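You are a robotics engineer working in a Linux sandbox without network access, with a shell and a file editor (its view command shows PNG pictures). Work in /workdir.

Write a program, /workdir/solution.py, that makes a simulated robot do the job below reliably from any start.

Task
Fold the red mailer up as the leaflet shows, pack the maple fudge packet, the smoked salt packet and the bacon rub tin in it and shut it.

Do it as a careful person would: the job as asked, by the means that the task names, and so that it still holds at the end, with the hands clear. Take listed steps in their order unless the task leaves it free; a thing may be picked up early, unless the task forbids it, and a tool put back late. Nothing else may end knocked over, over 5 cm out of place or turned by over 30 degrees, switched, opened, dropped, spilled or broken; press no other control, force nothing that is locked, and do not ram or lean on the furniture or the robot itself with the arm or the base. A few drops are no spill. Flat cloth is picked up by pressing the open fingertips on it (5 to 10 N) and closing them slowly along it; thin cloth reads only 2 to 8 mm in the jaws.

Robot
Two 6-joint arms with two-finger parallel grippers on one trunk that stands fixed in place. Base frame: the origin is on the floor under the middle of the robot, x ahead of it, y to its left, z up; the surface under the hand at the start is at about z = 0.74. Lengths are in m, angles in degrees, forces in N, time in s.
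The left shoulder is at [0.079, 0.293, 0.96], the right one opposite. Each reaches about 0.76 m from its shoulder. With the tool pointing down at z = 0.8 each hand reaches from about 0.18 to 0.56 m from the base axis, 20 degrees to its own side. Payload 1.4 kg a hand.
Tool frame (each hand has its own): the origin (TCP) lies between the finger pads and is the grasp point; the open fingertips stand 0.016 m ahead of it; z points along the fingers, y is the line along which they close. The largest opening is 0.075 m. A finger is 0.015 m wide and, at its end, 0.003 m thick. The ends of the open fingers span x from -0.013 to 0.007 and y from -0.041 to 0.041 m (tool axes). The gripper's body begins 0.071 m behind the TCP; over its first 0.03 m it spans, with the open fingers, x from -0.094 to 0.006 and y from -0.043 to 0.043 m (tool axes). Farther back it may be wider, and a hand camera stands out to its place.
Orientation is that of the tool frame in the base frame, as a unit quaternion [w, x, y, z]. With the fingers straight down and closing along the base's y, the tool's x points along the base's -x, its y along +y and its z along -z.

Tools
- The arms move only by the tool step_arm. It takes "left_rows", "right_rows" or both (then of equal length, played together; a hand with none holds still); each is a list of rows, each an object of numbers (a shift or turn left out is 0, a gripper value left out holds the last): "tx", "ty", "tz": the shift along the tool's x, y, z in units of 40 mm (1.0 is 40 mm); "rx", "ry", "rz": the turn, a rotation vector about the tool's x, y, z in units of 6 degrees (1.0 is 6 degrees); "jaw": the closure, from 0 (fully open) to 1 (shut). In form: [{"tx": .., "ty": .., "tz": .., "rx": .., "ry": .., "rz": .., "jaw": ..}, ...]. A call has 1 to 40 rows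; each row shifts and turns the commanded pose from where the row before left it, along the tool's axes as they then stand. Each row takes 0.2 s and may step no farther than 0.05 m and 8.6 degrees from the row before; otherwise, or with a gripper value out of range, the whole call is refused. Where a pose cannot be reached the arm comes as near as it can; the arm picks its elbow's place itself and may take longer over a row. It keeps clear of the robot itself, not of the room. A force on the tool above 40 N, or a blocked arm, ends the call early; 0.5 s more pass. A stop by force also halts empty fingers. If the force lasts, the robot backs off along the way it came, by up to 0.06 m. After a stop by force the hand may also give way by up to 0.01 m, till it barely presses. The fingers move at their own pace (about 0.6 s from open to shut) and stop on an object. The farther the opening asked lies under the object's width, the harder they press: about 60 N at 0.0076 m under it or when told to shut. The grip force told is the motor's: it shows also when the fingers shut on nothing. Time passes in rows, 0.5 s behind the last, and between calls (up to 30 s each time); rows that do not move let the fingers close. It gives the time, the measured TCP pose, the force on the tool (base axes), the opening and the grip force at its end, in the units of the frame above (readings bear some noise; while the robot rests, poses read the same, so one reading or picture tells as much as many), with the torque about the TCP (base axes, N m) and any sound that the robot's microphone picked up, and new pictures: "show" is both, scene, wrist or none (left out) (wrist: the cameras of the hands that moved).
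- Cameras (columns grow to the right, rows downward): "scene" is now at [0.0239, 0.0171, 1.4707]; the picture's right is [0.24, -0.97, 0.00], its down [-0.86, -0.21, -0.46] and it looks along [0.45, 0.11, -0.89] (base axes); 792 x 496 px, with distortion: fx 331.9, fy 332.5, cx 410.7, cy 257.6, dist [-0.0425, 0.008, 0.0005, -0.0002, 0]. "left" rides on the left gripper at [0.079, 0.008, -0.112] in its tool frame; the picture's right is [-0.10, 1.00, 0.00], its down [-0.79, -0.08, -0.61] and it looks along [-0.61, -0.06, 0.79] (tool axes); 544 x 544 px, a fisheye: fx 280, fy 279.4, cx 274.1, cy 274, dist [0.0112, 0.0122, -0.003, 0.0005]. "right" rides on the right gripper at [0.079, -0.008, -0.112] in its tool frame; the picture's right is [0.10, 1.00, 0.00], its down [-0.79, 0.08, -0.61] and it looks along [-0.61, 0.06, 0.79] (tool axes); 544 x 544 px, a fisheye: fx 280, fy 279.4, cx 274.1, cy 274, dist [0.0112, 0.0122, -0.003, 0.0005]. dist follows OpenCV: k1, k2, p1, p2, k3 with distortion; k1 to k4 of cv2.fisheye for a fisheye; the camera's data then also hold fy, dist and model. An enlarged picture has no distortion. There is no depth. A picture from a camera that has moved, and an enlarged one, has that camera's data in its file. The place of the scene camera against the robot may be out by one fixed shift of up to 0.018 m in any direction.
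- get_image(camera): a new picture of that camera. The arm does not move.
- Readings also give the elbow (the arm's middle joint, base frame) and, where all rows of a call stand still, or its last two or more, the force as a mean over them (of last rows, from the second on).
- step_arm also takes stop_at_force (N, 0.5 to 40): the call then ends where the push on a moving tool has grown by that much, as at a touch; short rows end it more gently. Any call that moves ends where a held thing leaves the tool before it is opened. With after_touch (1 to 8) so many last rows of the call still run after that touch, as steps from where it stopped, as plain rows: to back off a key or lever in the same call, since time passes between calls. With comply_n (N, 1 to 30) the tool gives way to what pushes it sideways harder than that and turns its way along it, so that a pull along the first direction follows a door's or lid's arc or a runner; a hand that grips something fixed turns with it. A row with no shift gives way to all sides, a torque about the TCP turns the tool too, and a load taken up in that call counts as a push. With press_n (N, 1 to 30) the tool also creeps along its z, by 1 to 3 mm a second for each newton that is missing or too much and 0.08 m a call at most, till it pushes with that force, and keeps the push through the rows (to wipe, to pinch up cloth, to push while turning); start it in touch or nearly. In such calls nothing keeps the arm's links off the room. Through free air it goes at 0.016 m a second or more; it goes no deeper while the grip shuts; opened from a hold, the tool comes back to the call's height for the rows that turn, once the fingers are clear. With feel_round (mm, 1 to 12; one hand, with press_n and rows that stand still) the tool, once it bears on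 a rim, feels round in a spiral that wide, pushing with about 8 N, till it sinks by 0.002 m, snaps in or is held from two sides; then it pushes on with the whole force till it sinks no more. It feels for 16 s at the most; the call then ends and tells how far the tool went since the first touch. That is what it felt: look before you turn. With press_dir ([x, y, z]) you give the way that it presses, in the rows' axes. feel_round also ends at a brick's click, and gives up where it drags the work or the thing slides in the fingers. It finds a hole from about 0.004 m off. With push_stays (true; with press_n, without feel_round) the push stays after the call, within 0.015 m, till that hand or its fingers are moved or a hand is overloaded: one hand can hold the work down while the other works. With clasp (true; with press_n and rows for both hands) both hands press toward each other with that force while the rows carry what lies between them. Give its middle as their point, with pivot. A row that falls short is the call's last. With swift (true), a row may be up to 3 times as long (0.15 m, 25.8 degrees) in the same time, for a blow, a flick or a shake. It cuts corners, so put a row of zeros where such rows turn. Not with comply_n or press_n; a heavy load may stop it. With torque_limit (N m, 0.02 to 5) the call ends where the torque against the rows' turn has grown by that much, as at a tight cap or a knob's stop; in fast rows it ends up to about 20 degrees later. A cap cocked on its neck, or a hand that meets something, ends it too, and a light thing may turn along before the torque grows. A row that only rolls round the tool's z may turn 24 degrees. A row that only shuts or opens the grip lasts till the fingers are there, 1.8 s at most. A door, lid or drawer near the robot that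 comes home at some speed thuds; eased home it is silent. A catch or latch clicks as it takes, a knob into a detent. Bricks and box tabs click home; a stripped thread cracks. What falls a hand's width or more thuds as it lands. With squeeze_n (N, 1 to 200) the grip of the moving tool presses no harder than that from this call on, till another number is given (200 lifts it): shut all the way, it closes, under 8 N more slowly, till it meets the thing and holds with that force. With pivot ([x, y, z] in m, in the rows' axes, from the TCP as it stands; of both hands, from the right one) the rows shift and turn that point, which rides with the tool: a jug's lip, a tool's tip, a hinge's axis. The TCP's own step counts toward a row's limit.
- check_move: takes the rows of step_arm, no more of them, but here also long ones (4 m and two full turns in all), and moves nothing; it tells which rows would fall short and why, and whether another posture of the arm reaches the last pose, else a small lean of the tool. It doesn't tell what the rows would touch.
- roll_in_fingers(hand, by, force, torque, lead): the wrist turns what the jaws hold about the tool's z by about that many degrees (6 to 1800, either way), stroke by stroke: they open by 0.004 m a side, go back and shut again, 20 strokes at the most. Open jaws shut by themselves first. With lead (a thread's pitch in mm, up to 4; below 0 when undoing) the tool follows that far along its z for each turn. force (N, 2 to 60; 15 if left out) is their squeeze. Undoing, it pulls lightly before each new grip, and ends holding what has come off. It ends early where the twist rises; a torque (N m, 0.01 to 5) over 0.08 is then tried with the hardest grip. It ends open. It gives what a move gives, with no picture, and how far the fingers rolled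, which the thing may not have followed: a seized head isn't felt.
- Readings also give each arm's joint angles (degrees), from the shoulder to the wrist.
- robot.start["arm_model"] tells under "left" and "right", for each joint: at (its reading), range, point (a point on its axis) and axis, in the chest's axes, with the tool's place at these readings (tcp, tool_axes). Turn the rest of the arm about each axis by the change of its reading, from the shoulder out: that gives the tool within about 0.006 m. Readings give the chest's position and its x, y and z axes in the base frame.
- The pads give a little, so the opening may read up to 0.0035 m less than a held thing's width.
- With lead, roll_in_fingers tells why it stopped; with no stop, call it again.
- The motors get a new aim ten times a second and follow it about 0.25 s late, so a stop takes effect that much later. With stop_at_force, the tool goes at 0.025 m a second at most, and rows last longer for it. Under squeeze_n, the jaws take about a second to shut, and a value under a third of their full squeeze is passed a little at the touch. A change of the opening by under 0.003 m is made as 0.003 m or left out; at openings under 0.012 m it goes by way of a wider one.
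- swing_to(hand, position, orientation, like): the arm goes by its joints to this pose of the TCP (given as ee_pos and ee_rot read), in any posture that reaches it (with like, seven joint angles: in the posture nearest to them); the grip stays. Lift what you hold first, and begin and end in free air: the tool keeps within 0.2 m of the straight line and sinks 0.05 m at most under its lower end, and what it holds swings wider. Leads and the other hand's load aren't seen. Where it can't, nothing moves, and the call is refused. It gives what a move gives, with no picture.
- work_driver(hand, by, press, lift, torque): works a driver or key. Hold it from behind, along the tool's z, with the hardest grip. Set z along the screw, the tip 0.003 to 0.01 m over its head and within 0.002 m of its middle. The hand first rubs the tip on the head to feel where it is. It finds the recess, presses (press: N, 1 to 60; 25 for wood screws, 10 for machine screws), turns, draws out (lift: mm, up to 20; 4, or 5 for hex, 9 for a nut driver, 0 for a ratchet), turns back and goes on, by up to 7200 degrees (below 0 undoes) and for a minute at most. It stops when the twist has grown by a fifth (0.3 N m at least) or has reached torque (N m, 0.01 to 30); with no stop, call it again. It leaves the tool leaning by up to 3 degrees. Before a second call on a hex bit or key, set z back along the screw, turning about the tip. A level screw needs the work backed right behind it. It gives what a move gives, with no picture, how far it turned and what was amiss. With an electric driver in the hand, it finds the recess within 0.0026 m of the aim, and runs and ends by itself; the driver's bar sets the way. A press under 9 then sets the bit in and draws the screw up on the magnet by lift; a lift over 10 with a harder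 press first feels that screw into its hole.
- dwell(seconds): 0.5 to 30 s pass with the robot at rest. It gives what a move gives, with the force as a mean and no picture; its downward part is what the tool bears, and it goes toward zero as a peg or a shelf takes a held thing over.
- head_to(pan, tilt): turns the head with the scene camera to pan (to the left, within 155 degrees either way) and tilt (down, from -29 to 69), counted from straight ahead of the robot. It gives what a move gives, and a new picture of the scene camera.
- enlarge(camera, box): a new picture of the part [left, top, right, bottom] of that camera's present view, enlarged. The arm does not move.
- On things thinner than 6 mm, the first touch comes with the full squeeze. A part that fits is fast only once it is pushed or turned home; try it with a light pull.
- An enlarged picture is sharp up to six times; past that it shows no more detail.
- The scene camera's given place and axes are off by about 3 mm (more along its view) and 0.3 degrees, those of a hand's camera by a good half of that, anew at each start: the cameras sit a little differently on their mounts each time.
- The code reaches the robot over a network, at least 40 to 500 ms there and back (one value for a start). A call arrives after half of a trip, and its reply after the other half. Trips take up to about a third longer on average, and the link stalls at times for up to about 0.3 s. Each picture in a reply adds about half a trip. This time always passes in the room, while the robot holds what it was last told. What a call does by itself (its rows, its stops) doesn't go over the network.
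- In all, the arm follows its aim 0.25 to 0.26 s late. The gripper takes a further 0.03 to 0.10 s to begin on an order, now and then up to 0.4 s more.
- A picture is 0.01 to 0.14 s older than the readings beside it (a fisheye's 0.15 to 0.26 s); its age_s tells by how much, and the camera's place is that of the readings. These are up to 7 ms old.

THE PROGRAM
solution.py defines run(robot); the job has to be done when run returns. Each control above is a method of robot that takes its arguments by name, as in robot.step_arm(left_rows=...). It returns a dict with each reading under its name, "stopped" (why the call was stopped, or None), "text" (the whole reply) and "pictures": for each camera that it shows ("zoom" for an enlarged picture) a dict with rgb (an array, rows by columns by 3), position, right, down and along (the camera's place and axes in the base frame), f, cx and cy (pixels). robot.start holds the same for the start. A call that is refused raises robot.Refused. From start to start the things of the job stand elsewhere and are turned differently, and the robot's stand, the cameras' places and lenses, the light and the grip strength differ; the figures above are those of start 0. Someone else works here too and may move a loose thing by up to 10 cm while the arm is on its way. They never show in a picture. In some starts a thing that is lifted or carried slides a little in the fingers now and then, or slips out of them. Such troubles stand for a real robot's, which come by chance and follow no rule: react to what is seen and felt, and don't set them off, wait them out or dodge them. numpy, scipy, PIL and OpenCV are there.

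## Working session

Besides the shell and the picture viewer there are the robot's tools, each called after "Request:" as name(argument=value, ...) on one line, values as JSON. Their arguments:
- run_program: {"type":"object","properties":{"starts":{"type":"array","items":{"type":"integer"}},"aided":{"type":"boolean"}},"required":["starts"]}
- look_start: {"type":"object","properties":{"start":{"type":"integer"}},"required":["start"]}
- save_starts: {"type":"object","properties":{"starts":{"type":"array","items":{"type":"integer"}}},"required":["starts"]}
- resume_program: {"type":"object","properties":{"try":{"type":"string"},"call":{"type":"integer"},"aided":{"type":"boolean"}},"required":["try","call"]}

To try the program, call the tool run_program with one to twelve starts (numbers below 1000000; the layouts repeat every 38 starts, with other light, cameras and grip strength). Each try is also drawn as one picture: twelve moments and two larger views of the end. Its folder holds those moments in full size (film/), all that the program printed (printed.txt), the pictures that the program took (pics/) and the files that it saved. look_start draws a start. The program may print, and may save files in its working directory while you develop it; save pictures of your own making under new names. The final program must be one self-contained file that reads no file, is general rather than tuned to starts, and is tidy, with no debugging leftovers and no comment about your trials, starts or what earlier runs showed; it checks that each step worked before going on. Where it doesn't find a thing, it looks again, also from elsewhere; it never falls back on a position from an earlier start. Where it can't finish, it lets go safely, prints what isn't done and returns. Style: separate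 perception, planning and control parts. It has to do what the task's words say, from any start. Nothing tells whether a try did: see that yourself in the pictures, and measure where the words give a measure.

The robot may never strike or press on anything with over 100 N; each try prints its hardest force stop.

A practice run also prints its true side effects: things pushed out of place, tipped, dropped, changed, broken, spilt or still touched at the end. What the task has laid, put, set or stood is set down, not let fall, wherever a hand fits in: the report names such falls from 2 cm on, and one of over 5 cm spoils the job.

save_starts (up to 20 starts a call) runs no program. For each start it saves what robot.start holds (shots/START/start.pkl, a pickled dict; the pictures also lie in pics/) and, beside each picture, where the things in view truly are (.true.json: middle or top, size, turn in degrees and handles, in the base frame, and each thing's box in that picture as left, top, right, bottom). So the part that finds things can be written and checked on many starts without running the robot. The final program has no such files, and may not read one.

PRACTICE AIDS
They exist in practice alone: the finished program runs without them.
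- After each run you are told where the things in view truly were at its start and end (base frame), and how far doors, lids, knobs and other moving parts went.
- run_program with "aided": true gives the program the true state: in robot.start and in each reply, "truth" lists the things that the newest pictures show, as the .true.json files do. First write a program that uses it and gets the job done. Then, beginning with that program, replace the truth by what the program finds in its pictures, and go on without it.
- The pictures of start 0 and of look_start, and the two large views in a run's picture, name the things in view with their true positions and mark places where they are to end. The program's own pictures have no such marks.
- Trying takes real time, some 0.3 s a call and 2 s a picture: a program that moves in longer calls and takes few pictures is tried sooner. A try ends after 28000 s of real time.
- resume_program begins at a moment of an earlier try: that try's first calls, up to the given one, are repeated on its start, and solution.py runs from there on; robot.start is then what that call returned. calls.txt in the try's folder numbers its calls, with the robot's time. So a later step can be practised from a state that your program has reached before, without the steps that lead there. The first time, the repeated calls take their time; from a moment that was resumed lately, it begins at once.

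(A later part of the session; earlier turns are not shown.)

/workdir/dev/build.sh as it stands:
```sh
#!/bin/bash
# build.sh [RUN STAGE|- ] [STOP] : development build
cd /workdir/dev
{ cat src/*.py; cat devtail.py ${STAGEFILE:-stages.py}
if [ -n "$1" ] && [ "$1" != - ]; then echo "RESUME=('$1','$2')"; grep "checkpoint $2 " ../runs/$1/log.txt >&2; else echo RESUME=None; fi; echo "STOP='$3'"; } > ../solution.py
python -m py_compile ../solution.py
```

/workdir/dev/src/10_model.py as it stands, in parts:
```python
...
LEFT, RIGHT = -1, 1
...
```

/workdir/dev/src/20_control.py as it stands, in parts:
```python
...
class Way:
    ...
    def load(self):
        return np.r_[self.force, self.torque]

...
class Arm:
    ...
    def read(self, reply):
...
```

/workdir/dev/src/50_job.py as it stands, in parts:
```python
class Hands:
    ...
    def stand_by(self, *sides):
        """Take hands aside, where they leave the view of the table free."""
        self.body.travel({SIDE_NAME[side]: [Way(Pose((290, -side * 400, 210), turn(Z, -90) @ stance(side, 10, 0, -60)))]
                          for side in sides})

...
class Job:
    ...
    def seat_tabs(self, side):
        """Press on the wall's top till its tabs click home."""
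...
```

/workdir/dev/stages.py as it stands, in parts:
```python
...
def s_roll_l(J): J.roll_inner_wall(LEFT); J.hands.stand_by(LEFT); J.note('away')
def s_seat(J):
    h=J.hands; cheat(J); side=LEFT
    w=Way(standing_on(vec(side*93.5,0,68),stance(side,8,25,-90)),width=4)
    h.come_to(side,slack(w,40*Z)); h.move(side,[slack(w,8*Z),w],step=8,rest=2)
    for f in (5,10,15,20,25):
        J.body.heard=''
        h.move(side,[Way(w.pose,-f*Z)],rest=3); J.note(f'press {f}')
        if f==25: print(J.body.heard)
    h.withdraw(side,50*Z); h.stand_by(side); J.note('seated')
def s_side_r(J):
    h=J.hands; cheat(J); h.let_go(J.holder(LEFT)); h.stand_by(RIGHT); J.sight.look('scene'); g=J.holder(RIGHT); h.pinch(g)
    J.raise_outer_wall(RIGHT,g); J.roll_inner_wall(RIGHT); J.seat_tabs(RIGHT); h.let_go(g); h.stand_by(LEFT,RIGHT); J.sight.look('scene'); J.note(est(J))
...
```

```bash
cd /workdir/dev; cat src/40_paths.py src/50_job.py
```

```text
# ==========================================================================================
# Planning: paths of the hands in the mailer's frame
# ==========================================================================================

def stance(side, inward, forward, camera):
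    """Axes of a hand that comes from one side and points down, leaning inward and toward the lid.

    The bearing of its camera is counted from straight outward toward the lid.
    """
    z = unit(vec(-side * tan(inward), tan(forward), -1))
    x = vec(side * cos(camera), sin(camera), 0)
    x = unit(x - Z * (x @ z) / z[2])
    return np.stack([x, cross(z, x), z], 1)


def finger_edges():
    """Points on the long edges of one finger, whose inner face lies at y = 0."""
    back = np.arange(0, 60.1, 0.5)
    slant, thickness = np.interp(back, [0, 27, 60], [-5.5, -28, -56]), np.interp(back, [0, 27, 60], [3, 7, 19])
    return np.vstack([np.c_[x + 0 * back, y + 0 * back, -back] for x in (6.5, slant) for y in (0, thickness)])


FINGER = finger_edges()
SHUT_FINGERS = np.vstack([FINGER, FINGER * [1, -1, 1]])


def one_finger(R, toward, width):
    """The edges of that finger of an open hand which lies toward a direction, and its end."""
    flip = vec(1, np.sign(R[:, 1] @ toward), 1)
    return (FINGER + width / 2 * Y) * flip, width / 2 * Y * flip


def standing_on(point, R):
    """The pose in which the lowest corner of the fingers' ends touches the height of a point."""
    return Pose(point - Z * (SHUT_FINGERS @ R[2]).min(), R)


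def push(name, angles, spot, R, sense=1, finger=(SHUT_FINGERS, np.zeros(3)), crease=None, effort=1.0):
    """The way in which a fingertip bears on a spot of a panel and bends a crease.

    With sense 1 the finger is on the panel's outer face and folds it up, with -1 on its inner face.
    """
    motions, (edges, end) = fold(angles), finger
    motion, crease = motions[name], crease or name
    spot = vec(*spot, CARD / 2)
    local = (edges - end) @ R.T @ motion.R + spot
    depth = (sense * (local[inside_outline(local, PANELS[name].outline), 2] - CARD / 2)).max() + CARD / 2
    normal = sense * motion.R[:, 2]
    lever = (spot - PANELS[crease].hinge) @ PANELS[crease].outward
    return Way(Pose(motion(spot) - depth * normal - R @ end, R), normal * effort * PANELS[crease].torque / lever)


def steps(first, last, size):
    """Values from first to last, at most `size` apart."""
    return np.linspace(first, last, int(abs(last - first) / size + 0.999) + 1)


def between(keys, at):
    """Interpolates in a table that maps numbers to tuples."""
    return [float(np.interp(at, list(keys), column)) for column in zip(*keys.values())]


def slack(way, shift=(0, 0, 0), width=None):
    """The same way without its force, and shifted."""
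    return Way(way.pose.shifted(np.asarray(shift, float)), width=way.width if width is None else width)


class FrontGrip:
    """Ways of a hand that closes across the front wall, at some x and with some lean along it."""

    DEPTH, LEAST_HOLD, HINGE = 62.5, 22.0, PANELS["front wall"].hinge

    def __init__(self, side, x, lean, camera):
        self.side, self.x, self.R = side, x, stance(camera, lean, 0, 0)
        self.corner = -(FINGER[:, [0, 2]] @ self.R[2, [0, 2]]).min()

    def bite(self, roll, span=OPEN, down=0.0, forward=0.0, lift=0.0, width=None):
        """One fingertip bears on the bottom; the other, `span` from it, lifts the wall by its edge."""
        rolled = turn(-X, roll - 2)
        tip, half = vec(self.x, -49, CARD + self.corner), rolled @ Y * span / 2
        near, far = vec(0, forward, -down), rolled @ Z * lift
        return Way(Pose(tip - half, rolled @ self.R), near + far, width, cross(half, near - far))

    def climb(self, first, roll, down):
        """The fingers close on the slanting wall and right it, one sliding up its inner face."""
        held, rolled, ways = self.DEPTH * sin(first), turn(-X, roll), []
        for width in steps(self.DEPTH * cos(first), np.sqrt(max(self.LEAST_HOLD ** 2 - held ** 2, 0)), 5):
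            angle = np.degrees(np.arctan2(held, width))
            offset = vec(self.x, width / 2 - self.DEPTH * cos(angle), self.DEPTH * sin(angle) + 1 + self.corner - held)
            ways.append(Way(Pose(self.HINGE + rolled @ offset, rolled @ self.R), -down * Z, max(width - 2, 0),
                            cross(rolled @ Y * width / 2, -down * Z) - X * PANELS["front wall"].torque))
        return ways

    def pinch(self, angle, down=0.0, width=None, height=24.0):
        """The fingers lie along the wall, their ends at some height on it."""
        rolled = turn(-X, angle - 90)
        torque = -X * PANELS["front wall"].torque * (angle > 95)
        return Way(Pose(self.HINGE + rolled @ vec(self.x, 0, height), rolled @ self.R), -down * Z, width, torque)


def front_grips():
    return [FrontGrip(*option) for option in itertools.product((LEFT, RIGHT), (-70, -32, 32, 70), (0, 15, 30), (-1, 1))]


def easiest(arms, options, ways_of):
    """The option whose ways lie farthest from the limits of the arm on its side, and that ease."""
    best, most = None, -np.inf
    for option in options:
        ease = arms[SIDE_NAME[option.side]].ease(ways_of(option), most)
        if ease > most:
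            best, most = option, ease
    return best, most


def route(first, last):
    """Places of the mailer on its way from one to another."""
    twist = first.twist_to(last)
    count = int(max(norm(twist[:3]) / 40, np.degrees(norm(twist[3:])) / 12)) + 2
    return [first.nudged(twist * share) for share in np.linspace(0, 1, count)]


def farthest_carry(arms, places, favourite):
    """The grip on the front wall that takes the mailer farthest along these places, and those it gets to."""
    for count in range(len(places), 1, -1):
        def ways_of(grip):
            return [grip.pinch(90, width=2).seen_from(place) for place in places[:count]] + [
                grip.pinch(90, width=OPEN, height=90).seen_from(place) for place in (places[0], places[count - 1])]

        for grips in ([favourite], front_grips()):
            grip, ease = easiest(arms, grips, ways_of)
            if ease > (2 if count > 2 else -3):
                return grip, places[:count]
    raise Failure("no hand reaches the front wall")


# How a hand stands while it swings an ear. The lid's wing hangs over a back ear, so that this
# takes two strokes: one from behind the wing and one from in front of it.
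EAR_STANCES = {
    "front": {30: (30, 0, 0), 90: (30, 9, 0), 130: (30, 9, 0), 160: (30, 4, 0)},
    "back, flat": {0: (56, 0, -90)},
    "back": {40: (42, 30, 30), 70: (42, 22, 22), 125: (38, 25, 15), 160: (35, 30, 20)},
}


def ear_way(side, wall, stances, angles, angle):
    """The shut fingers swing an ear inward. A back ear is pushed low down, to spare its wall."""
    name, y = part(side, f"{wall} ear"), -92 if wall == "front" else np.interp(angle, [100, 140], [75, 69])
    return push(name, {**angles, name: angle}, (side * 135, y), stance(side, *between(stances, angle)), effort=0.65)


def outer_wall_way(side, angle):
    """The shut fingers lift a side's three panels by their far end."""
    x, *lean = between({10: (216, 52, 0), 45: (205, 52, 10), 90: (190, 35, 20)}, angle)
    crease = part(side, "outer wall")
    return push(part(side, "inner wall"), {crease: angle}, (side * x, -8), stance(side, *lean, -90), crease=crease)


def roll_way(side, outer, roll):
    """One finger of the open hand rolls the inner wall over, while the other backs the outer wall."""
    inward, width, reach = between({0: (30, 40, 45), 60: (28, 66, 45), 90: (22, 72, 45), 115: (18, 58, 45),
                                    140: (12, 46, 48), 165: (5, 30, 54), 180: (2, 22, 55)}, roll)
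    R = stance(side, inward, 27, -90)
    angles = {part(side, "outer wall"): outer, part(side, "wall top"): roll / 2, part(side, "inner wall"): roll / 2}
    way = push(part(side, "inner wall"), angles, (side * (168 + reach), -8), R, finger=one_finger(R, -side * X, width))
    backing = np.clip((roll - 90) / 30, 0, 1) * way.force[0] * X
    return Way(way.pose, way.force - backing, width)


class Hands:
    """Moves the hands in the mailer's frame, and holds the mailer with one of them."""

    def __init__(self, robot):
        self.body = Body(robot)
        self.sight = Sight(robot, self.body.arms)
        self.tracker = self.sight.tracker

    def arm(self, side):
        return self.body.arms[SIDE_NAME[side]]

    def _in_world(self, paths):
        return {SIDE_NAME[side]: [way.seen_from(self.tracker.place) for way in ways] for side, ways in paths.items()}

    def move(self, side, ways, **pace):
        self.body.move(self._in_world({side: ways}), **pace)

    def nudge(self, side, way, **pace):
        """Move fingers that close on card which gives way; the robot may take that for a lost hold."""
        for _ in range(4):
            try:
                return self.move(side, [way], **pace)
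            except Lost:
                pass
        raise Failure("the card does not follow the fingers")

    def travel(self, paths):
        self.body.travel(self._in_world(paths))

    def goal(self, side):
        """Where a hand was sent last."""
        return Way(self.tracker.place.inverse() @ self.arm(side).goal)

    def look(self, side, shift=2.0, swing=1.0):
        self.sight.look(SIDE_NAME[side], shift, swing)

    def stand_by(self, *sides):
        """Take hands aside, where they leave the view of the table free."""
        self.body.travel({SIDE_NAME[side]: [Way(Pose((290, -side * 400, 210), turn(Z, -90) @ stance(side, 10, 0, -60)))]
                          for side in sides})

    def come_to(self, side, way):
        """Take a hand to a way in free air, and there correct its place by its own camera."""
        self.travel({side: [way]})
        self.look(side)

    def withdraw(self, side, *shifts, width=None):
        """Ease off and leave along these shifts."""
        here = self.goal(side)
        ways = [slack(here, width=width)] + [slack(here, shift) for shift in np.cumsum(shifts, 0)]
        self.move(side, ways, step=18, rest=0)

    def press(self, side, spot, R, force, width=0, look=True):
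        """Hold the flat card down with the fingertips."""
        touch = Way(standing_on(vec(*spot, CARD), R), width=width)
        self.travel({side: [slack(touch, 110 * Z)]})
        self.move(side, [slack(touch, 40 * Z)], step=20, rest=2)
        if look:
            self.look(side)
        self.move(side, [slack(touch, 8 * Z), touch, Way(touch.pose, -force * Z)], step=8)

    def pinch(self, grip):
        """Take the front wall between the fingers."""
        side = grip.side
        self.come_to(side, grip.pinch(90, width=70, height=95))
        self.move(side, [grip.pinch(90, height=55), grip.pinch(90)], rest=2)
        self.move(side, [grip.pinch(90, width=0)], rest=3)
        if self.arm(side).width < 1:
            raise Failure("the front wall is not between the fingers")

    def let_go(self, grip):
        """Open the fingers on the front wall and lift the hand."""
        self.move(grip.side, [grip.pinch(90), grip.pinch(90, width=60)], rest=1)
        self.withdraw(grip.side, 75 * Z)


class Job:
    MAIN_GRIP = FrontGrip(RIGHT, 32, 32, RIGHT)

    def __init__(self, robot):
        self.robot, self.hands = robot, Hands(robot)
        self.body, self.sight, self.tracker = self.hands.body, self.hands.sight, self.hands.tracker

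    def angle(self, crease):
        return self.tracker.angles[crease]

    def survey(self):
        self.robot.head_to(pan=0, tilt=62)
        self.hands.stand_by(LEFT, RIGHT)
        if not self.sight.find_mailer():
            raise Failure("the mailer was not found")

    def raise_front_wall(self):
        """Work the flat front wall up with one hand, in bites that each take a deeper hold of it."""
        hands, roll, down, forward = self.hands, 28, 23, 7

        def ways_of(grip):
            ways = [grip.pinch(90 + roll, 6, 0, 35), grip.bite(0, OPEN, down, forward, width=OPEN),
                    grip.bite(roll, 66, down, 2, 5.5, 66), grip.pinch(90, 0, OPEN, 90)]
            return [way.seen_from(self.tracker.place) for way in ways]

        grip, ease = easiest(self.body.arms, front_grips(), ways_of)
        side = grip.side
        hands.come_to(side, slack(grip.bite(0), 90 * Z, OPEN))
        for _ in range(6):
            hands.move(side, [slack(grip.bite(0), (25 + self.angle("front wall") / 2) * Z, OPEN)], rest=2)
            hands.look(side)
            first = self.angle("front wall")
            self.note(f"bite {first:.1f}")
            if first > 45:
                hands.withdraw(side, 50 * Z)
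                return
            span = 66 * cos(first)
            hands.move(side, [slack(grip.bite(0), 6 * Z), grip.bite(0), grip.bite(0, OPEN, down, 0, -2)], step=8, rest=2)
            hands.move(side, [grip.bite(0, span + 2, down, forward, -1, span - 8)], rest=4, squeeze_n=18)
            hands.move(side, [grip.bite(angle, span, down, forward * (1 - angle / 40), min(5.5, 2 * angle))
                              for angle in (1, 2, 3.5, 6, 9, 13, 18, 23, roll)])
            climb = grip.climb(first, roll, 14) if first > 5 else []
            if climb:
                hands.move(side, climb, rest=2, squeeze_n=200)
            self.body.wait(3)
            hands.move(side, [slack(way, width=min(way.width + 30, OPEN)) for way in climb[::-2]]
                       + [grip.bite(angle, width=OPEN) for angle in (24, 12, 2)], step=20, rest=0, squeeze_n=200)
            self.tracker.expect_angle("front wall", float(np.interp(first, [0, 10, 21], [10, 25, 62])), 9)
        raise Failure("the front wall could not be raised")

    def shift_mailer(self, goal, last_grip):
        """Slide the mailer by its front wall to a place. It ends held with the last grip."""
        hands = self.hands
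        for _ in range(5):
            grip, places = farthest_carry(self.body.arms, route(self.tracker.place, goal), last_grip)
            hands.pinch(grip)
            ways = [slack(grip.pinch(90), 6 * Z).seen_from(place) for place in places]
            self.body.move({SIDE_NAME[grip.side]: ways + [grip.pinch(90).seen_from(places[-1])]}, step=16, swing=4, rest=2)
            self.tracker.expect_place(places[-1], 6, 3)
            self.note(f"carried {grip.side} {grip.x} {len(places)}")
            if grip is last_grip and norm(places[-1].twist_to(goal)) < 1e-3:
                return
            hands.let_go(grip)
            hands.stand_by(grip.side)
            self.sight.look("scene")
        raise Failure("the mailer could not be brought to its place")

    def crease_front_wall(self):
        """With the front wall in the main grip, bend it well past upright so that it stays up."""
        grip = self.MAIN_GRIP
        self.hands.move(RIGHT, [grip.pinch(angle, 6) for angle in steps(90, 146, 8)], rest=2)
        self.note("overbent")
        self.body.wait(8)
        self.hands.move(RIGHT, [grip.pinch(angle, 3) for angle in (130, 115, 100, 90)], swing=7, rest=2)
        self.tracker.expect_angle("front wall", 90, 3)

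    def start_back_wall(self):
        """With the front wall in the main grip, tip the bottom up while the other hand holds the back wall."""
        hands, grip = self.hands, self.MAIN_GRIP
        hands.press(LEFT, (-66, 74), stance(LEFT, 30, 0, 0), 19)

        def tipped(angle, lift):
            way = grip.pinch(90 - angle / 6, -lift)
            return way.seen_from(Pose.hinged(PANELS["back wall"].hinge, -X, angle))

        hands.move(RIGHT, [tipped(angle, 3) for angle in steps(0, 34, 6)], rest=2)
        self.note("tipped")
        self.body.wait(6)
        hands.move(RIGHT, [tipped(angle, 0) for angle in (24, 12)], rest=0)
        hands.withdraw(LEFT, 50 * Z, 60 * Z - 50 * X)
        hands.let_go(grip)
        self.tracker.expect_angle("back wall", 12, 5)

    def lift_back_wall(self):
        """Wedge a finger under the lid's wing and lift it, while the other hand holds the bottom."""
        hands, last = self.hands, 86
        hands.stand_by(RIGHT)
        hands.press(LEFT, (-45, -4), stance(LEFT, 15, 15, 0), 18, look=False)
        self.sight.look("scene", 12, 4)

        def way(angle):
            R = stance(RIGHT, *between({13: (54, 0, -90), 30: (58, -5, -90), 60: (58, -20, -90)}, angle))
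            return push("right lid wing", {"back wall": angle}, (118, 186), R, crease="back wall")

        floor = standing_on(vec(118, 188, 1), way(0).pose.R)
        hands.come_to(RIGHT, Way(floor.shifted(50 * X + 50 * Z), width=0))
        self.note(f"wedge {self.angle('back wall'):.1f}")
        hands.move(RIGHT, [Way(floor.shifted(45 * X + 10 * Z)), Way(floor.shifted(35 * X + 2 * Z)), Way(floor, -2 * X)]
                   + [way(angle) for angle in steps(16, last, 7)], step=9, rest=2)
        self.note("lifted")
        self.body.wait(6)
        hands.move(RIGHT, [slack(way(angle)) for angle in steps(last, 42, 15)], step=16, rest=0)
        hands.withdraw(RIGHT, 50 * X, 80 * Z + 20 * X)
        hands.withdraw(LEFT, 80 * Z, 40 * Z - 80 * X)
        self.tracker.expect_angle("back wall", 42, 8)
        self.tracker.expect_angle("right lid wing", 10, 6)
        hands.stand_by(RIGHT)
        self.sight.look("scene")

    def crease_back_wall(self):
        """Push the lid over till the back wall is well past upright, while the other hand holds a side."""
        hands, last = self.hands, 156
        hands.press(LEFT, (-200, 10), stance(LEFT, 20, 15, -70), 22)

        def way(angle):
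            x, y, *lean = between({70: (64, 250, 55, 0), 86: (45, 245, 45, -10), 100: (25, 206, 35, -15),
                                   118: (25, 172, 25, -15), 130: (25, 135, 20, -12), 140: (25, 108, 20, -10)}, angle)
            name = "tuck flap" if y > 229 else "lid" if y > 119 else "back wall"
            return push(name, {"back wall": angle}, (x, y), stance(RIGHT, *lean, -90), crease="back wall")

        first = self.angle("back wall")
        begin = slack(way(first), -14 * unit(way(first).force), 0)
        hands.travel({RIGHT: [slack(begin, 50 * X + 10 * Z)]})
        hands.move(RIGHT, [begin] + [way(angle) for angle in steps(first, last, 4)], step=12, rest=2)
        self.note("pushed")
        self.body.wait(8)
        hands.move(RIGHT, [slack(way(angle)) for angle in steps(last, 78, 12)], step=18, rest=0)
        hands.withdraw(RIGHT, 50 * Z + 30 * X)
        hands.withdraw(LEFT, 90 * Z)
        self.tracker.expect_angle("back wall", 86, 8)
        self.tracker.expect_angle("front wall", 84, 8)
        self.tracker.expect_angle("lid", 3, 6)
        for side in (LEFT, RIGHT):
            self.tracker.expect_angle(part(side, "back ear"), -6, 6)

    @staticmethod
    def holder(side):
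        """The grip by which the other hand holds the mailer while one side is worked on."""
        return FrontGrip(-side, -side * 50, 32, -side)

    def swing_ear(self, side, wall):
        hands, name = self.hands, part(side, f"{wall} ear")
        flat = wall == "back" and self.angle(name) < 40
        stances, last = EAR_STANCES["back, flat" if flat else wall], 102 if flat else 160

        def way(angle):
            return ear_way(side, wall, stances, self.tracker.angles, angle)

        def clear_of_ear(angle):
            return slack(way(angle), -12 * unit(way(angle).force), 0)

        aside = side * 45 * X if wall == "back" else side * 15 * X + 50 * Z
        hands.come_to(side, slack(clear_of_ear(self.angle(name)), aside + 30 * Z))
        first = self.angle(name)
        hands.move(side, [slack(clear_of_ear(first), aside), clear_of_ear(first)]
                   + [way(angle) for angle in steps(first, last, 10)], step=10, rest=2)
        self.note(f"{name} pushed from {first:.0f}")
        self.body.wait(3)
        rest = 0.56 * last
        hands.move(side, [slack(way(angle)) for angle in steps(last, rest - 15, 20)], step=16, rest=0)
        hands.withdraw(side, side * 45 * X + 10 * Z, side * 15 * X + 50 * Z)
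        self.tracker.expect_angle(name, rest, 8)
        self.tracker.expect_angle("back wall", self.angle("back wall"), 4)
        self.note(f"{name} done")

    def raise_outer_wall(self, side, grip):
        """Tip the mailer so that a finger gets under the side's far end, and lift that upright."""
        hands = self.hands
        floor = Way(standing_on(vec(side * 216, -8, 1.5), outer_wall_way(side, 0).pose.R), width=0)
        hands.come_to(side, slack(floor, side * 45 * X + 45 * Z))
        hands.move(-side, [grip.pinch(86).seen_from(Pose.hinged(-side * 230 * X, -side * Y, 5))], rest=2)
        self.note("tipped")
        hands.move(side, [slack(floor, side * 42 * X + 10 * Z), slack(floor, side * 28 * X), floor], step=9)
        hands.move(-side, [grip.pinch(86), grip.pinch(86, 15)], step=8)
        self.note("wedged")
        hands.move(side, [outer_wall_way(side, angle) for angle in steps(14, 90, 8)], rest=2)
        self.note("outer up")

    def roll_inner_wall(self, side):
        hands = self.hands
        hands.move(side, [roll_way(side, 90, roll) for roll in steps(0, 100, 10)], step=9)
        for roll in (115, 130, 145, 160, 175):
            hands.nudge(side, roll_way(side, 90, roll))
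        self.note("rolled")
        shut = slack(roll_way(side, 90, 180), -side * 6 * X, 0)
        hands.nudge(side, shut, rest=6, squeeze_n=40)
        self.note(f"pinched {hands.arm(side).width:.1f}")
        hands.move(side, [slack(shut, width=40)], rest=2, squeeze_n=200)
        hands.withdraw(side, 85 * Z - 35 * Y)
        for name, angle in (("outer wall", 90), ("wall top", 78), ("inner wall", 101), ("front ear", 90), ("back ear", 90)):
            self.tracker.expect_angle(part(side, name), angle, 1)

    def seat_tabs(self, side):
        """Press on the wall's top till its tabs click home."""
        hands = self.hands
        top = Way(standing_on(vec(side * 93.5, 0, 68), stance(side, 8, 25, -90)), width=4)
        hands.move(side, [slack(top, 30 * Z)], rest=3)
        hands.look(side)
        hands.move(side, [slack(top, 8 * Z), top, Way(top.pose, -22 * Z)], step=8, rest=3)
        self.note(f"seated {self.body.clicks}")
        hands.withdraw(side, 50 * Z)

    def right_back_wall(self, side):
        """Push the lid's wing from behind till the back wall stands upright."""
        def way(angle):
            return push(part(side, "lid wing"), {**self.tracker.angles, "back wall": angle}, (side * 118, 186),
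                        stance(side, 50, 0, -90), crease="back wall", effort=0.2)

        first = self.angle("back wall") - 8
        self.hands.travel({side: [slack(way(first), side * 50 * X, 0)]})
        self.hands.move(side, [way(angle) for angle in steps(first, 96, 6)], rest=3)
        self.note("nudged")
        self.hands.move(side, [slack(way(first + 4))], rest=0)
        self.hands.withdraw(side, side * 60 * X)
        self.note("upright")
```

```bash
cd /workdir/dev; cat base.py geom.py k7.py k8.py sheet.py top.py t2.py; git status 2>&1 | head -2
```

```text
import pickle,glob
for f in ('00_head','10_model','20_control'): exec(open(f'/workdir/dev/src/{f}.py').read())
exec(open('/workdir/dev/geom.py').read())
np.set_printoptions(precision=1,suppress=True,linewidth=200)
START=pickle.load(open('/workdir/shots/17/start.pkl','rb'));ARMS={h:Arm(h,START) for h in HANDS}
def pointing(lx,ly,cam):
    z=unit([np.tan(np.radians(lx)),np.tan(np.radians(ly)),-1]);x=vec(cos(cam),sin(cam),0);x=unit(x-Z*(x@z)/z[2]);return np.stack([x,cross(z,x),z],1)
def ev(title,xc,angles,yc=0,yaw=-90,pic=None,**hands):
    box=Pose.flat(xc,yc,yaw);qs={};ws={};s=title+': '
    for h,(p,R,w) in hands.items():
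        qs[h],m=ARMS[h].solve(box@Pose(p,R));ws[h]=w;s+=f'{h[0]} {np.degrees(qs[h]).round().astype(int)}'+(f' MISS {m:.0f} ' if m>1 else ' ')
    o=clear(ARMS,qs,ws,box,angles);print(s,' '.join(f'{k}={v:.0f}' for k,v in o.items() if v<(100 if k=='hands' else 12)))
    if pic is not None: pic.append(draw(ARMS,qs,ws,box,angles,title))
def save(pic,cols=2):
    while len(pic)%cols: pic.append(pic[0]*0)
    cv2.imwrite('/workdir/view/a.png',np.vstack([np.hstack(pic[i:i+cols]) for i in range(0,len(pic),cols)]))
for f in sorted(glob.glob('/workdir/dev/src/3*.py')): exec(open(f).read())
import json
def truth_of(n):
    o={}
    for f in glob.glob(f'/workdir/shots/{n}/pics/*.true.json'):
        j=json.load(open(f))
        for t in (j if isinstance(j,list) else j['things']): o[t['name']]=t
    return o
def overlay(tr,pic):
    e=Edges(pic,tr.panel_places(),tr.spheres());o=pic.data['rgb'][...,::-1].copy()
    if len(e.points):
        off,f=e.find(pic,np.full(len(e.points),3.))
        for p,g,r in zip(e.pixels,f,e.on_red): cv2.circle(o,tuple(p.round().astype(int).tolist()),1,((255,255,0) if r else (0,255,0)) if g else (255,0,0),-1)
    return o

exec(open('/workdir/dev/src/40_paths.py').read())
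def E2(title,angles,xcs=(335,400),pic=None,yc=0,dyaw=0,tilt=None,lim=14,**ways):
    """ways: left=Way,right=Way in the box frame"""
    s=title+':'
    for xc in xcs:
        box=Pose.flat(xc,yc,-90+dyaw);qs={};ws={};s+=f'  [{xc}]'
        for h,w in ways.items():
            w=w.seen_from(box);qs[h]=ARMS[h].solve(w.pose)[0];ws[h]=w.width or 0;w.width=ws[h];s+=f' {h[0]}{ARMS[h].ease([w],-99):.0f}'
        b=box if tilt is None else box@tilt
        o=clear(ARMS,qs,ws,b,angles,tipfree=12);s+=' '+' '.join(f'{k}={v:.0f}' for k,v in o.items() if v<(40 if k in('hands','arms') else lim) and 'lim' not in k)
    print(s)
    if pic is not None: pic.append(draw(ARMS,qs,ws,b,angles,title))
import itertools
def S2(title,options,cases,hand,xcs=(335,410),dyaw=0,touch=(),top=5,yc=0):
    """cases(*option) -> list of (angles, Way, other Way or None); maximise the least margin"""
    res=[];oth='left' if hand=='right' else 'right'
    for opt in itertools.product(*options):
        worst=(99,'');cut=res[top-1][0] if len(res)>=top else -99
        for xc in xcs:
            box=Pose.flat(xc,yc,-90+dyaw)
            for i,(A,w,o) in enumerate(cases(*opt)):
                w=w.seen_from(box);w.width=w.width or 0;worst=min(worst,(ARMS[hand].ease([w],-99),f'{i}ease'))
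                if worst[0]<cut: break
                qs={hand:ARMS[hand].solve(w.pose)[0]};ws={hand:w.width}
                if o: qs[oth]=ARMS[oth].solve(box@o.pose)[0];ws[oth]=o.width or 0
                for k,v in clear(ARMS,qs,ws,box,A,tipfree=16).items():
                    if k=='hands': v=(v-8)*.8
                    elif k=='arms': v=v*.8+5
                    elif k[0]!=hand[0] or 'lim' in k: continue
                    elif k[2:] in touch: v=v*4+20
                    worst=min(worst,(v,f'{i}{k}'))
                if worst[0]<cut: break
            if worst[0]<cut: break
        res.append((worst[0],opt,worst[1]));res.sort(key=lambda t:-t[0])
    print(title,' | '.join(f'{s} {v:.0f} {k}' for v,s,k in res[:top]),flush=True)
# offline clearance tool; exec'd after the source parts
from scipy.spatial import cKDTree, ConvexHull
def hull_pts(V,ds=5):
    V=np.array(V,float);h=ConvexHull(V);o=[]
    for a,b,c in V[h.simplices]:
        n=int(max(norm(b-a),norm(c-a),norm(c-b))/ds)+1
        i,j=np.mgrid[0:n+1,0:n+1];m=i+j<=n;o.append(a+np.outer(i[m]/n,b-a)+np.outer(j[m]/n,c-a))
    P=np.vstack(o);return P[np.unique((P/ (ds*.7)).round().astype(int),axis=0,return_index=True)[1]]
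def boxv(x,y,z): return [(a,b,c) for a in x for b in y for c in z]
_lv=[(0,-5.5,3),(-27,-28,7),(-60,-56,19),(-84,-92,25)]
_FV=[[(x,y,z) for z,x0,t in _lv[i:i+2] for x in (x0,6.5) for y in (0,t)] for i in range(3)]
_F=np.vstack([hull_pts(v,3 if i==0 else 5) for i,v in enumerate(_FV)])
_cyl=[(-44+30*cos(a),30*sin(a),z) for a in range(0,360,30) for z in (-116,-216)]
_BV=[boxv((-94,6),(-43,43),(-116,-87)),_cyl,boxv((-14,76),(-10,10),(-143,-133)),boxv((74,104),(-16,16),(-155,-124))]
_B=np.vstack([hull_pts(v,7) for v in _BV])
def hand_cloud(T,w):
    return T(np.vstack([(_F+[0,w/2,0])*[1,s,1] for s in(1,-1)])),T(_B)
def sph(c,r,n=150):
    i=np.arange(n)+.5;p=np.arccos(1-2*i/n);t=np.pi*(1+5**.5)*i;return c+r*np.c_[np.cos(t)*np.sin(p),np.sin(t)*np.sin(p),np.cos(p)]
def arm_cloud(ch,q):
    T,P,A=ch.links(q);o=[]
    for a,b,r in ((P[4],P[4]+30*A[4]*np.sign((P[4]-P[5])@A[4]),36),(P[1],P[2],40),(P[2],P[3],36),(P[3],P[4],36),(P[4],P[5],34)):
        for s in np.linspace(0,1,int(norm(b-a)/20)+2): o.append(sph(a+(b-a)*s,r,60))
    return np.vstack(o)
def panel_dist(P,name,M):
    L=M.inverse()(P);O=PANELS[name].outline[:,:2];a=O;b=np.roll(O,-1,0);d=b-a
    t=np.clip(((L[:,None,:2]-a)*d).sum(2)/(d*d).sum(1),0,1);e=np.linalg.norm(L[:,None,:2]-a-t[...,None]*d,axis=2).min(1)
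    ins=(((a[:,1]>L[:,None,1])!=(b[:,1]>L[:,None,1]))&(L[:,None,0]<a[:,0]+(L[:,None,1]-a[:,1])*d[:,0]/(d[:,1]+1e-9))).sum(1)%2==1
    return np.hypot(e*~ins,L[:,2]-1.3)-1.3
def short(n): return ''.join(w[0] for w in n.split()) if ' ' in n else n
def clear(arms,qs,ws,box,angles,tipfree=22):
    """returns dict of clearances"""
    o={};cl={};al={};M=fold(angles)
    for h,q in qs.items():
        ch=arms[h].chain;T=ch.forward(q)[0];F,B=hand_cloud(T,ws[h]);A=arm_cloud(ch,q);cl[h]=np.vstack([F,B,A]);al[h]=A
        far=np.vstack([F[T.inverse()(F)[:,2]<-tipfree],B,A]);o[h[0]+':table']=far[:,2].min()
        near=far[(far[:,2]<260)&(np.abs(far[:,:2]-box.p[:2]).max(1)<330)]
        for n in PANELS:
            Mn=box@M[n];c=Mn(PANELS[n].outline);m=((near>c.min(0)-25)&(near<c.max(0)+25)).all(1)
            if m.any(): o[h[0]+':'+short(n)]=panel_dist(near[m],n,Mn).min()
        o[h[0]+':lim']=np.degrees(np.minimum(q-ch.limits[:,0],ch.limits[:,1]-q)).min()
    if len(cl)==2:
        d=lambda a,b:cKDTree(a).query(b,distance_upper_bound=150)[0].min()
        o['hands']=d(cl['left'],cl['right']); o['arms']=d(al['left'],al['right'])-55
    return o
def draw(arms,qs,ws,box,angles,title='',views=((-25,35),(90,5)),size=330,scale=.62):
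    M=fold(angles);ims=[]
    for az,el in views:
        f=vec(cos(el)*cos(az),cos(el)*sin(az),-sin(el));r=unit(cross(f,Z));d=cross(f,r);c=box.p+[0,0,110]
        pr=lambda P:np.c_[(P-c)@r*scale+size/2,(P-c)@d*scale+size/2];items=[]
        for n,p in PANELS.items():
            P=(box@M[n])(p.outline);k=.55+.45*abs((box@M[n]).R[:,2]@unit(vec(-.4,.3,.8)));items.append(((P@f).mean()+(300 if P[:,2].max()<4 else 0),pr(P),(50*k,50*k,230*k)))
        for h,q in qs.items():
            ch=arms[h].chain;T,Pj,_=ch.links(q);col=(150,90,40) if h=='left' else (40,130,60)
            for V in [(np.array(v)+[0,ws[h]/2,0])*[1,s,1] for v in _FV for s in(1,-1)]+_BV:
                P=T(V);items.append(((P@f).mean(),cv2.convexHull(pr(P).astype('f4'))[:,0],col))
            for i in(2,3,4):
                P=np.vstack([sph(Pj[i],35,40),sph(Pj[i+1],35,40)]);items.append(((P@f).mean(),cv2.convexHull(pr(P).astype('f4'))[:,0],tuple(x+70 for x in col)))
        im=np.full((size,size,3),235,np.uint8)
        for _,u,col in sorted(items,key=lambda t:-t[0]):
            u=u.round().astype(np.int32);cv2.fillPoly(im,[u],col);cv2.polylines(im,[u],True,(0,0,0))
        ims.append(im)
    im=np.hstack(ims);cv2.putText(im,title,(3,14),0,.5,(0,0,0));return im
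exec(open('/workdir/dev/base.py').read())
hold=FrontGrip(LEFT,-50,32,LEFT).pinch(88,10,2)
def mk(angs):
  def cases(lx,ly,cam):
    o=[]
    for a in angs:
      for bw in (87,):
        A={'front wall':88,'back wall':bw,'lid':8,'right lid wing':8,'right back ear':a}
        o.append((A,push('right back ear',A,(135,56.5+17),stance(RIGHT,lx,ly,cam)),hold))
    return o
  return cases
import sys
for angs in eval(sys.argv[1]):
 for cam in (-90,-70,-50,-30,-10,10,30):
  S2(f'{angs} {cam}',[(35,42,50,58),(0,15,25,35),(cam,)],mk(angs),'right',xcs=(405,),touch=('rbe','bottom'),top=4)
exec(open('/workdir/dev/base.py').read())
hold=FrontGrip(LEFT,-50,32,LEFT).pinch(86,15,2)
A0={'front wall':86,'back wall':84,'lid':6,'right lid wing':8,**{part(s,w+' ear'):96 for s in (-1,1) for w in('front','back')}}
pic=[]
for a in (8,20,45,70,90):
    E2(f'outer {a}',{**A0,'right outer wall':a},(350,410),pic if a==8 else None,right=outer_wall_way(RIGHT,a),left=hold)
for r in (0,30,60,90,102,115,140,165,180):
    w=roll_way(RIGHT,90,r);y=w.pose.R[:,1]*np.sign(w.pose.R[0,1])*w.width/2;print((w.pose.p-y).round(),(w.pose.p+y).round(),w.force)
    E2(f'roll {r}',{**A0,'right outer wall':90,'right wall top':r/2,'right inner wall':r/2},(350,410),pic if r in(90,140,180) else None,right=w,left=hold)
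save(pic)
import cv2,numpy as np,glob,sys
# usage: sheet.py run pattern [cols] [scale] [first] [last]
d=sorted(glob.glob(f'runs/{sys.argv[1]}*'))[-1]; fs=sorted(glob.glob(d+'/pics/*'+sys.argv[2]+'*.png'))
cols=int(sys.argv[3]) if len(sys.argv)>3 else 4; sc=float(sys.argv[4]) if len(sys.argv)>4 else .5
if len(sys.argv)>5: fs=fs[int(sys.argv[5]):int(sys.argv[6]) if len(sys.argv)>6 else None]
ims=[]
for f in fs:
    im=cv2.resize(cv2.imread(f),None,fx=sc,fy=sc,interpolation=cv2.INTER_AREA); cv2.putText(im,f.split('/')[-1][:-4],(3,14),0,.5,(0,255,255),1); ims.append(im)
H=max(i.shape[0] for i in ims);Wd=max(i.shape[1] for i in ims); rows=-(-len(ims)//cols)
o=np.zeros((rows*H,cols*Wd,3),np.uint8)
for k,i in enumerate(ims): o[k//cols*H:k//cols*H+i.shape[0],k%cols*Wd:k%cols*Wd+i.shape[1]]=i
cv2.imwrite('view/a.png',o); print(d,len(fs))
exec(open('/workdir/dev/base.py').read())
import sys
ims=[]
for n in range(int(sys.argv[1]),int(sys.argv[2])):
    s=pickle.load(open(f'shots/{n}/start.pkl','rb'));p=Picture('scene',s['pictures']['scene'])
    xs=np.arange(950,100,-3.6);ys=np.arange(680,-680,-3.6)
    P=np.stack(np.broadcast_arrays(xs[:,None],ys[None,:],0*xs[:,None]),-1).astype(float)
    im=p.sample(s['pictures']['scene']['rgb'],p.project(P))[...,::-1].copy()
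    for x in (250,700): r=int((950-x)/3.6);im[r,::3]=(0,255,255)
    for y in (-400,0,400): c=int((680-y)/3.6);im[::4,c]=(0,255,255)
    cv2.putText(im,str(n),(2,14),0,.5,(255,255,0),2);ims.append(im)
save(ims,4)
exec(open('/workdir/dev/base.py').read())
for n in range(38):
    t=truth_of(n); m=t['red mailer']; P=Pose.flat(m['centre'][0]*1000,m['centre'][1]*1000,m['yaw'])
    it=[(k.split()[1],np.array(t[k]['centre'][:2])*1000) if k in t else (k.split()[1],None) for k in ('maple fudge packet','smoked salt packet','bacon rub tin')]
    print(n,P.p[:2].round().astype(int),'dyaw',int(wrap(m['yaw']+90)),'edge',P(vec(0,-119,0))[:2].round().astype(int),' '.join(f'{a}{b.round().astype(int) if b is not None else None}' for a,b in it))
bash: line 171: git: command not found
```

```bash
cd /workdir/dev; mkdir -p ../backup; cat > bk.sh <<'E'
#!/bin/bash
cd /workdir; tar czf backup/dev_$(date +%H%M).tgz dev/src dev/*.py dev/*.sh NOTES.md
E
chmod +x bk.sh; sed -i 's/^for f in (/for _f in (/; s#src/{f}.py#src/{_f}.py#; s/^for f in sorted(glob.glob(\(.*\))): exec(open(f).read())/for _f in sorted(glob.glob(\1)): exec(open(_f).read())/' base.py; grep -n "_f" base.py
python - <<'E'
exec(open('/workdir/dev/base.py').read())
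fn='/workdir/runs/040_start17/c_s_seat.pkl'
o=pickle.load(open(fn,'rb'));a=o['arms']['right']
a['aim']=a['reading'];a['aim_q']=a['goal_q']=a['q'];a['load']=np.zeros(6);a['heading']=np.zeros(6)
pickle.dump(o,open(fn,'wb'))
E
python - <<'E'
import re
s=open('/workdir/dev/stages.py').read()
i=s.index('def s_seat');j=s.index('def s_side_r')
s=s[:i]+"def s_seat(J): J.seat_tabs(LEFT); J.hands.stand_by(LEFT)\n"+s[j:]
open('/workdir/dev/stages.py','w').write(s)
E
./bk.sh; ./build.sh 040_start17 s_seat
```

```text
2:for _f in ('00_head','10_model','20_control'): exec(open(f'/workdir/dev/src/{_f}.py').read())
17:for _f in sorted(glob.glob('/workdir/dev/src/3*.py')): exec(open(_f).read())
39:            w=w.seen_from(box);qs[h]=ARMS[h].solve(w.pose)[0];ws[h]=w.width or 0;w.width=ws[h];s+=f' {h[0]}{ARMS[h].ease([w],-99):.0f}'
53:                w=w.seen_from(box);w.width=w.width or 0;worst=min(worst,(ARMS[hand].ease([w],-99),f'{i}ease'))=== checkpoint s_seat call 208
```

Request:
resume_program(try="040_start17", call=208, aided=true)

```text
start 17: the program ran to its end; ended at 485 s after 41 calls; force stops 0; side effects: none; picture: runs/042_start17/film.png
truly, at the start (base frame, m): red mailer middle [0.456, 0.002, 0.741], turned -93.0 degrees; maple fudge packet middle [0.568, 0.217, 0.749], turned 133.0 degrees; red mailer inside top [0.46, 0.002, 0.743], turned -93.0 degrees; smoked salt packet middle [0.448, 0.338, 0.749], turned -59.0 degrees; bacon rub tin middle [0.681, -0.278, 0.749], turned 152.0 degrees; red mailer right front ear middle [0.364, -0.114, 0.741], turned to -0.0 degrees (shut 90.0, open 0.0); red mailer left front ear middle [0.375, 0.126, 0.741], turned to -0.0 degrees (shut 90.0, open 0.0); red mailer left inner wall middle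 [0.465, 0.201, 0.741], turned to 0.0 degrees (shut 90.0, open 0.0); red mailer left wall top middle [0.464, 0.167, 0.741], turned to 0.0 degrees (shut 90.0, open 0.0); red mailer front wall middle [0.369, 0.006, 0.741], turned to 0.0 degrees (shut 90.0, open 0.0); red mailer right outer wall middle [0.45, -0.128, 0.741], turned to -0.0 degrees (shut 90.0, open 0.0); red mailer right wall top middle [0.449, -0.163, 0.741], turned to 0.0 degrees (shut 90.0, open 0.0); red mailer left outer wall middle [0.462, 0.132, 0.741], turned to -0.0 degrees (shut 90.0, open 0.0); red mailer right inner wall middle [0.447, -0.197, 0.741], turned to 0.0 degrees (shut 90.0, open 0.0); red mailer right back ear middle [0.537, -0.122, 0.741], turned to 0.0 degrees (shut 90.0, open 0.0); red mailer left back ear middle [0.548, 0.118, 0.741], turned to 0.0 degrees (shut 90.0, open 0.0)
truly, at the end (base frame, m): red mailer middle [0.399, 0.009, 0.741], turned -92.0 degrees; maple fudge packet middle [0.572, 0.213, 0.749], turned 129.0 degrees; red mailer inside top [0.403, 0.009, 0.743], turned -92.0 degrees; smoked salt packet middle [0.448, 0.338, 0.749], turned -59.0 degrees; bacon rub tin middle [0.681, -0.278, 0.749], turned 152.0 degrees; copper coil middle [0.379, 0.619, 0.757], turned -90.0 degrees; coil rest middle [0.379, 0.619, 0.747], turned -90.0 degrees; large drip ring middle [0.379, -0.624, 0.746], turned -90.0 degrees; red mailer left lid wing middle [0.462, 0.118, 0.86], turned to -0.7 degrees (shut 90.0, open 0.0); red mailer left wall top middle [0.402, 0.105, 0.805], turned to 83.3 degrees (shut 90.0, open 0.0); red mailer left front ear middle [0.369, 0.106, 0.772], turned to 89.5 degrees (shut 90.0, open 0.0); red mailer right lid wing middle [0.451, -0.102,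 0.86], turned to 9.7 degrees (shut 90.0, open 0.0); red mailer left outer wall middle [0.402, 0.108, 0.773], turned to 89.6 degrees (shut 90.0, open 0.0); red mailer left inner wall middle [0.401, 0.101, 0.774], turned to 96.0 degrees (shut 90.0, open 0.0); red mailer right wall top middle [0.396, -0.086, 0.806], turned to 69.5 degrees (shut 90.0, open 0.0); red mailer right front ear middle [0.364, -0.085, 0.772], turned to 89.5 degrees (shut 90.0, open 0.0)
truly, parts that move: red mailer right front ear turns from 90 (shut) to 0 (open) degrees: -0 at the start, -0 to 106 on the way, 89.5 at the end; red mailer left front ear turns from 90 (shut) to 0 (open) degrees: -0 at the start, -0 to 89.5 on the way, 89.5 at the end; red mailer left inner wall turns from 90 (shut) to 0 (open) degrees: 0 at the start, 0 to 96 on the way, 96 at the end; red mailer left wall top turns from 90 (shut) to 0 (open) degrees: 0 at the start, 0 to 83.9 on the way, 83.3 at the end; red mailer front wall turns from 90 (shut) to 0 (open) degrees: 0 at the start, 0 to 90.2 on the way, 88.6 at the end; red mailer right outer wall turns from 90 (shut) to 0 (open) degrees: -0 at the start, -0 to 90 on the way, 89.9 at the end; red mailer right wall top turns from 90 (shut) to 0 (open) degrees: 0 at the start, 0 to 98.1 on the way, 69.5 at the end; red mailer left outer wall turns from 90 (shut) to 0 (open) degrees: -0 at the start, -0 to 89.6 on the way, 89.6 at the end
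```

```bash
cd /workdir; cat $(ls -d runs/* | tail -1)/log.txt
```

```text
[220 441s] tipped: fw=90 bw=88 l=4 lfe=90? lbe=90 low=90 lwt=84 liw=96 rfe=100 rbe=95? rlw=7? | true [391, 7, 756] -93.0 5 est [404.   5.] -92.0  lerr[-2. -4. -6.] rerr[ 3. -1. -1.]
[223 446s] wedged: fw=90 bw=88 l=4? lfe=90? lbe=90 low=90 lwt=84 liw=96 rfe=100 rbe=95 row=5 rwt=3 riw=2 rlw=7? | true [397, 5, 744] -93.0 3 est [404.   5.] -92.0  lerr[-2. -3. -3.] rerr[ 0. -9. -4.]
[225 451s] outer up: fw=89 bw=88? l=4? lfe=90? lbe=90 low=90 lwt=84 liw=96 rfe=100 rbe=95 row=62 rwt=8 riw=8 rlw=11 | true [398, 7, 743] -92.0 2 est [404.   5.] -92.0  lerr[-4. -3. -3.] rerr[ 30.  -0. -11.]
   STOPPED 231 stopped in row 2 (right hand): the held thing left the tool; the commanded pose is now the [-0.4, 2.3, 2.6] [0.1, 0.2, -0.2]
[234 463s] rolled: fw=88 bw=88? l=4? lfe=90? lbe=90 low=90 lwt=83 liw=96 rfe=89 rbe=89 row=89 rwt=84 riw=82 rlw=10 | true [399, 10, 743] -91.0 2 est [404.   5.] -92.0  lerr[-5. -3. -2.] rerr[-10.   3.   5.]
[236 465s] pinched 8.8: fw=87 bw=88? l=4? lfe=90? lbe=90 low=90 lwt=83 liw=96 rfe=90 rbe=90 row=90 rwt=71 riw=109 rlw=10 | true [399, 10, 742] -92.0 1 est [404.   5.] -92.0  lerr[-5. -3. -2.] rerr[-4.  2.  5.]
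[242 474s] seated 0: fw=86 bw=88? lfe=90? lbe=90? low=90 lwt=83 liw=96 rfe=90 rbe=90 row=90 rwt=70 riw=109 rlw=10 | true [399, 9, 741] -92.0 0 est [405.   8.] -90.5  lerr[-5. -2. -2.] rerr[ 8. -9. -9.]
[248 485s] EST fw=89 bw=87 l=2 lfe=89 lbe=90 low=90 lwt=84 liw=95 rfe=90 rbe=90 row=90 rwt=77 riw=100 rlw=8: fw=89? bw=88? lfe=90 lbe=90? low=90 lwt=83 liw=96 rfe=90 rbe=90? row=90? rwt=70 riw=109? rlw=10 | true [399, 9, 741] -92.0 0 est [406.  13.] -91.1  rerr[-1.  2. -2.]
=== checkpoint s_side_r call 248
[249 485s] end: fw=89? bw=88? lfe=90 lbe=90? low=90 lwt=83 liw=96 rfe=90 rbe=90? row=90? rwt=70 riw=109? rlw=10 | true [399, 9, 741] -92.0 0 est [406.  13.] -91.1  rerr[-1.  2. -2.]
```

```bash
cd /workdir; ls runs/042_start17 runs/042_start17/pics runs/042_start17/film; python dev/sheet.py 042 _ 4 0.62 -12
```

```text
runs/042_start17:
c_s_side_r.pkl
calls.txt
film
film.png
log.txt
p212.pkl
p214.pkl
p218.pkl
p220.pkl
p223.pkl
p225.pkl
p234.pkl
p236.pkl
p240.pkl
p242.pkl
p247.pkl
p248.pkl
p249.pkl
pics
printed.txt
solution.py

runs/042_start17/film:
00_421s.png
01_421s.png
02_444s.png
03_444s.png
04_444s.png
05_444s.png
06_469s.png
07_469s.png
08_469s.png
09_469s.png
10_485s.png
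11_485s.png

runs/042_start17/pics:
256_zoom.json
256_zoom.png
260_zoom.json
260_zoom.png
262_left.json
262_left.png
266_right.json
266_right.png
268_zoom.json
268_zoom.png
272_zoom.json
272_zoom.png
274_zoom.json
274_zoom.png
283_zoom.json
283_zoom.png
285_zoom.json
285_zoom.png
290_right.json
290_right.png
292_zoom.json
292_zoom.png
297_zoom.json
297_zoom.png
298_zoom.json
298_zoom.png
299_zoom.json
299_zoom.png
runs/042_start17 12
```

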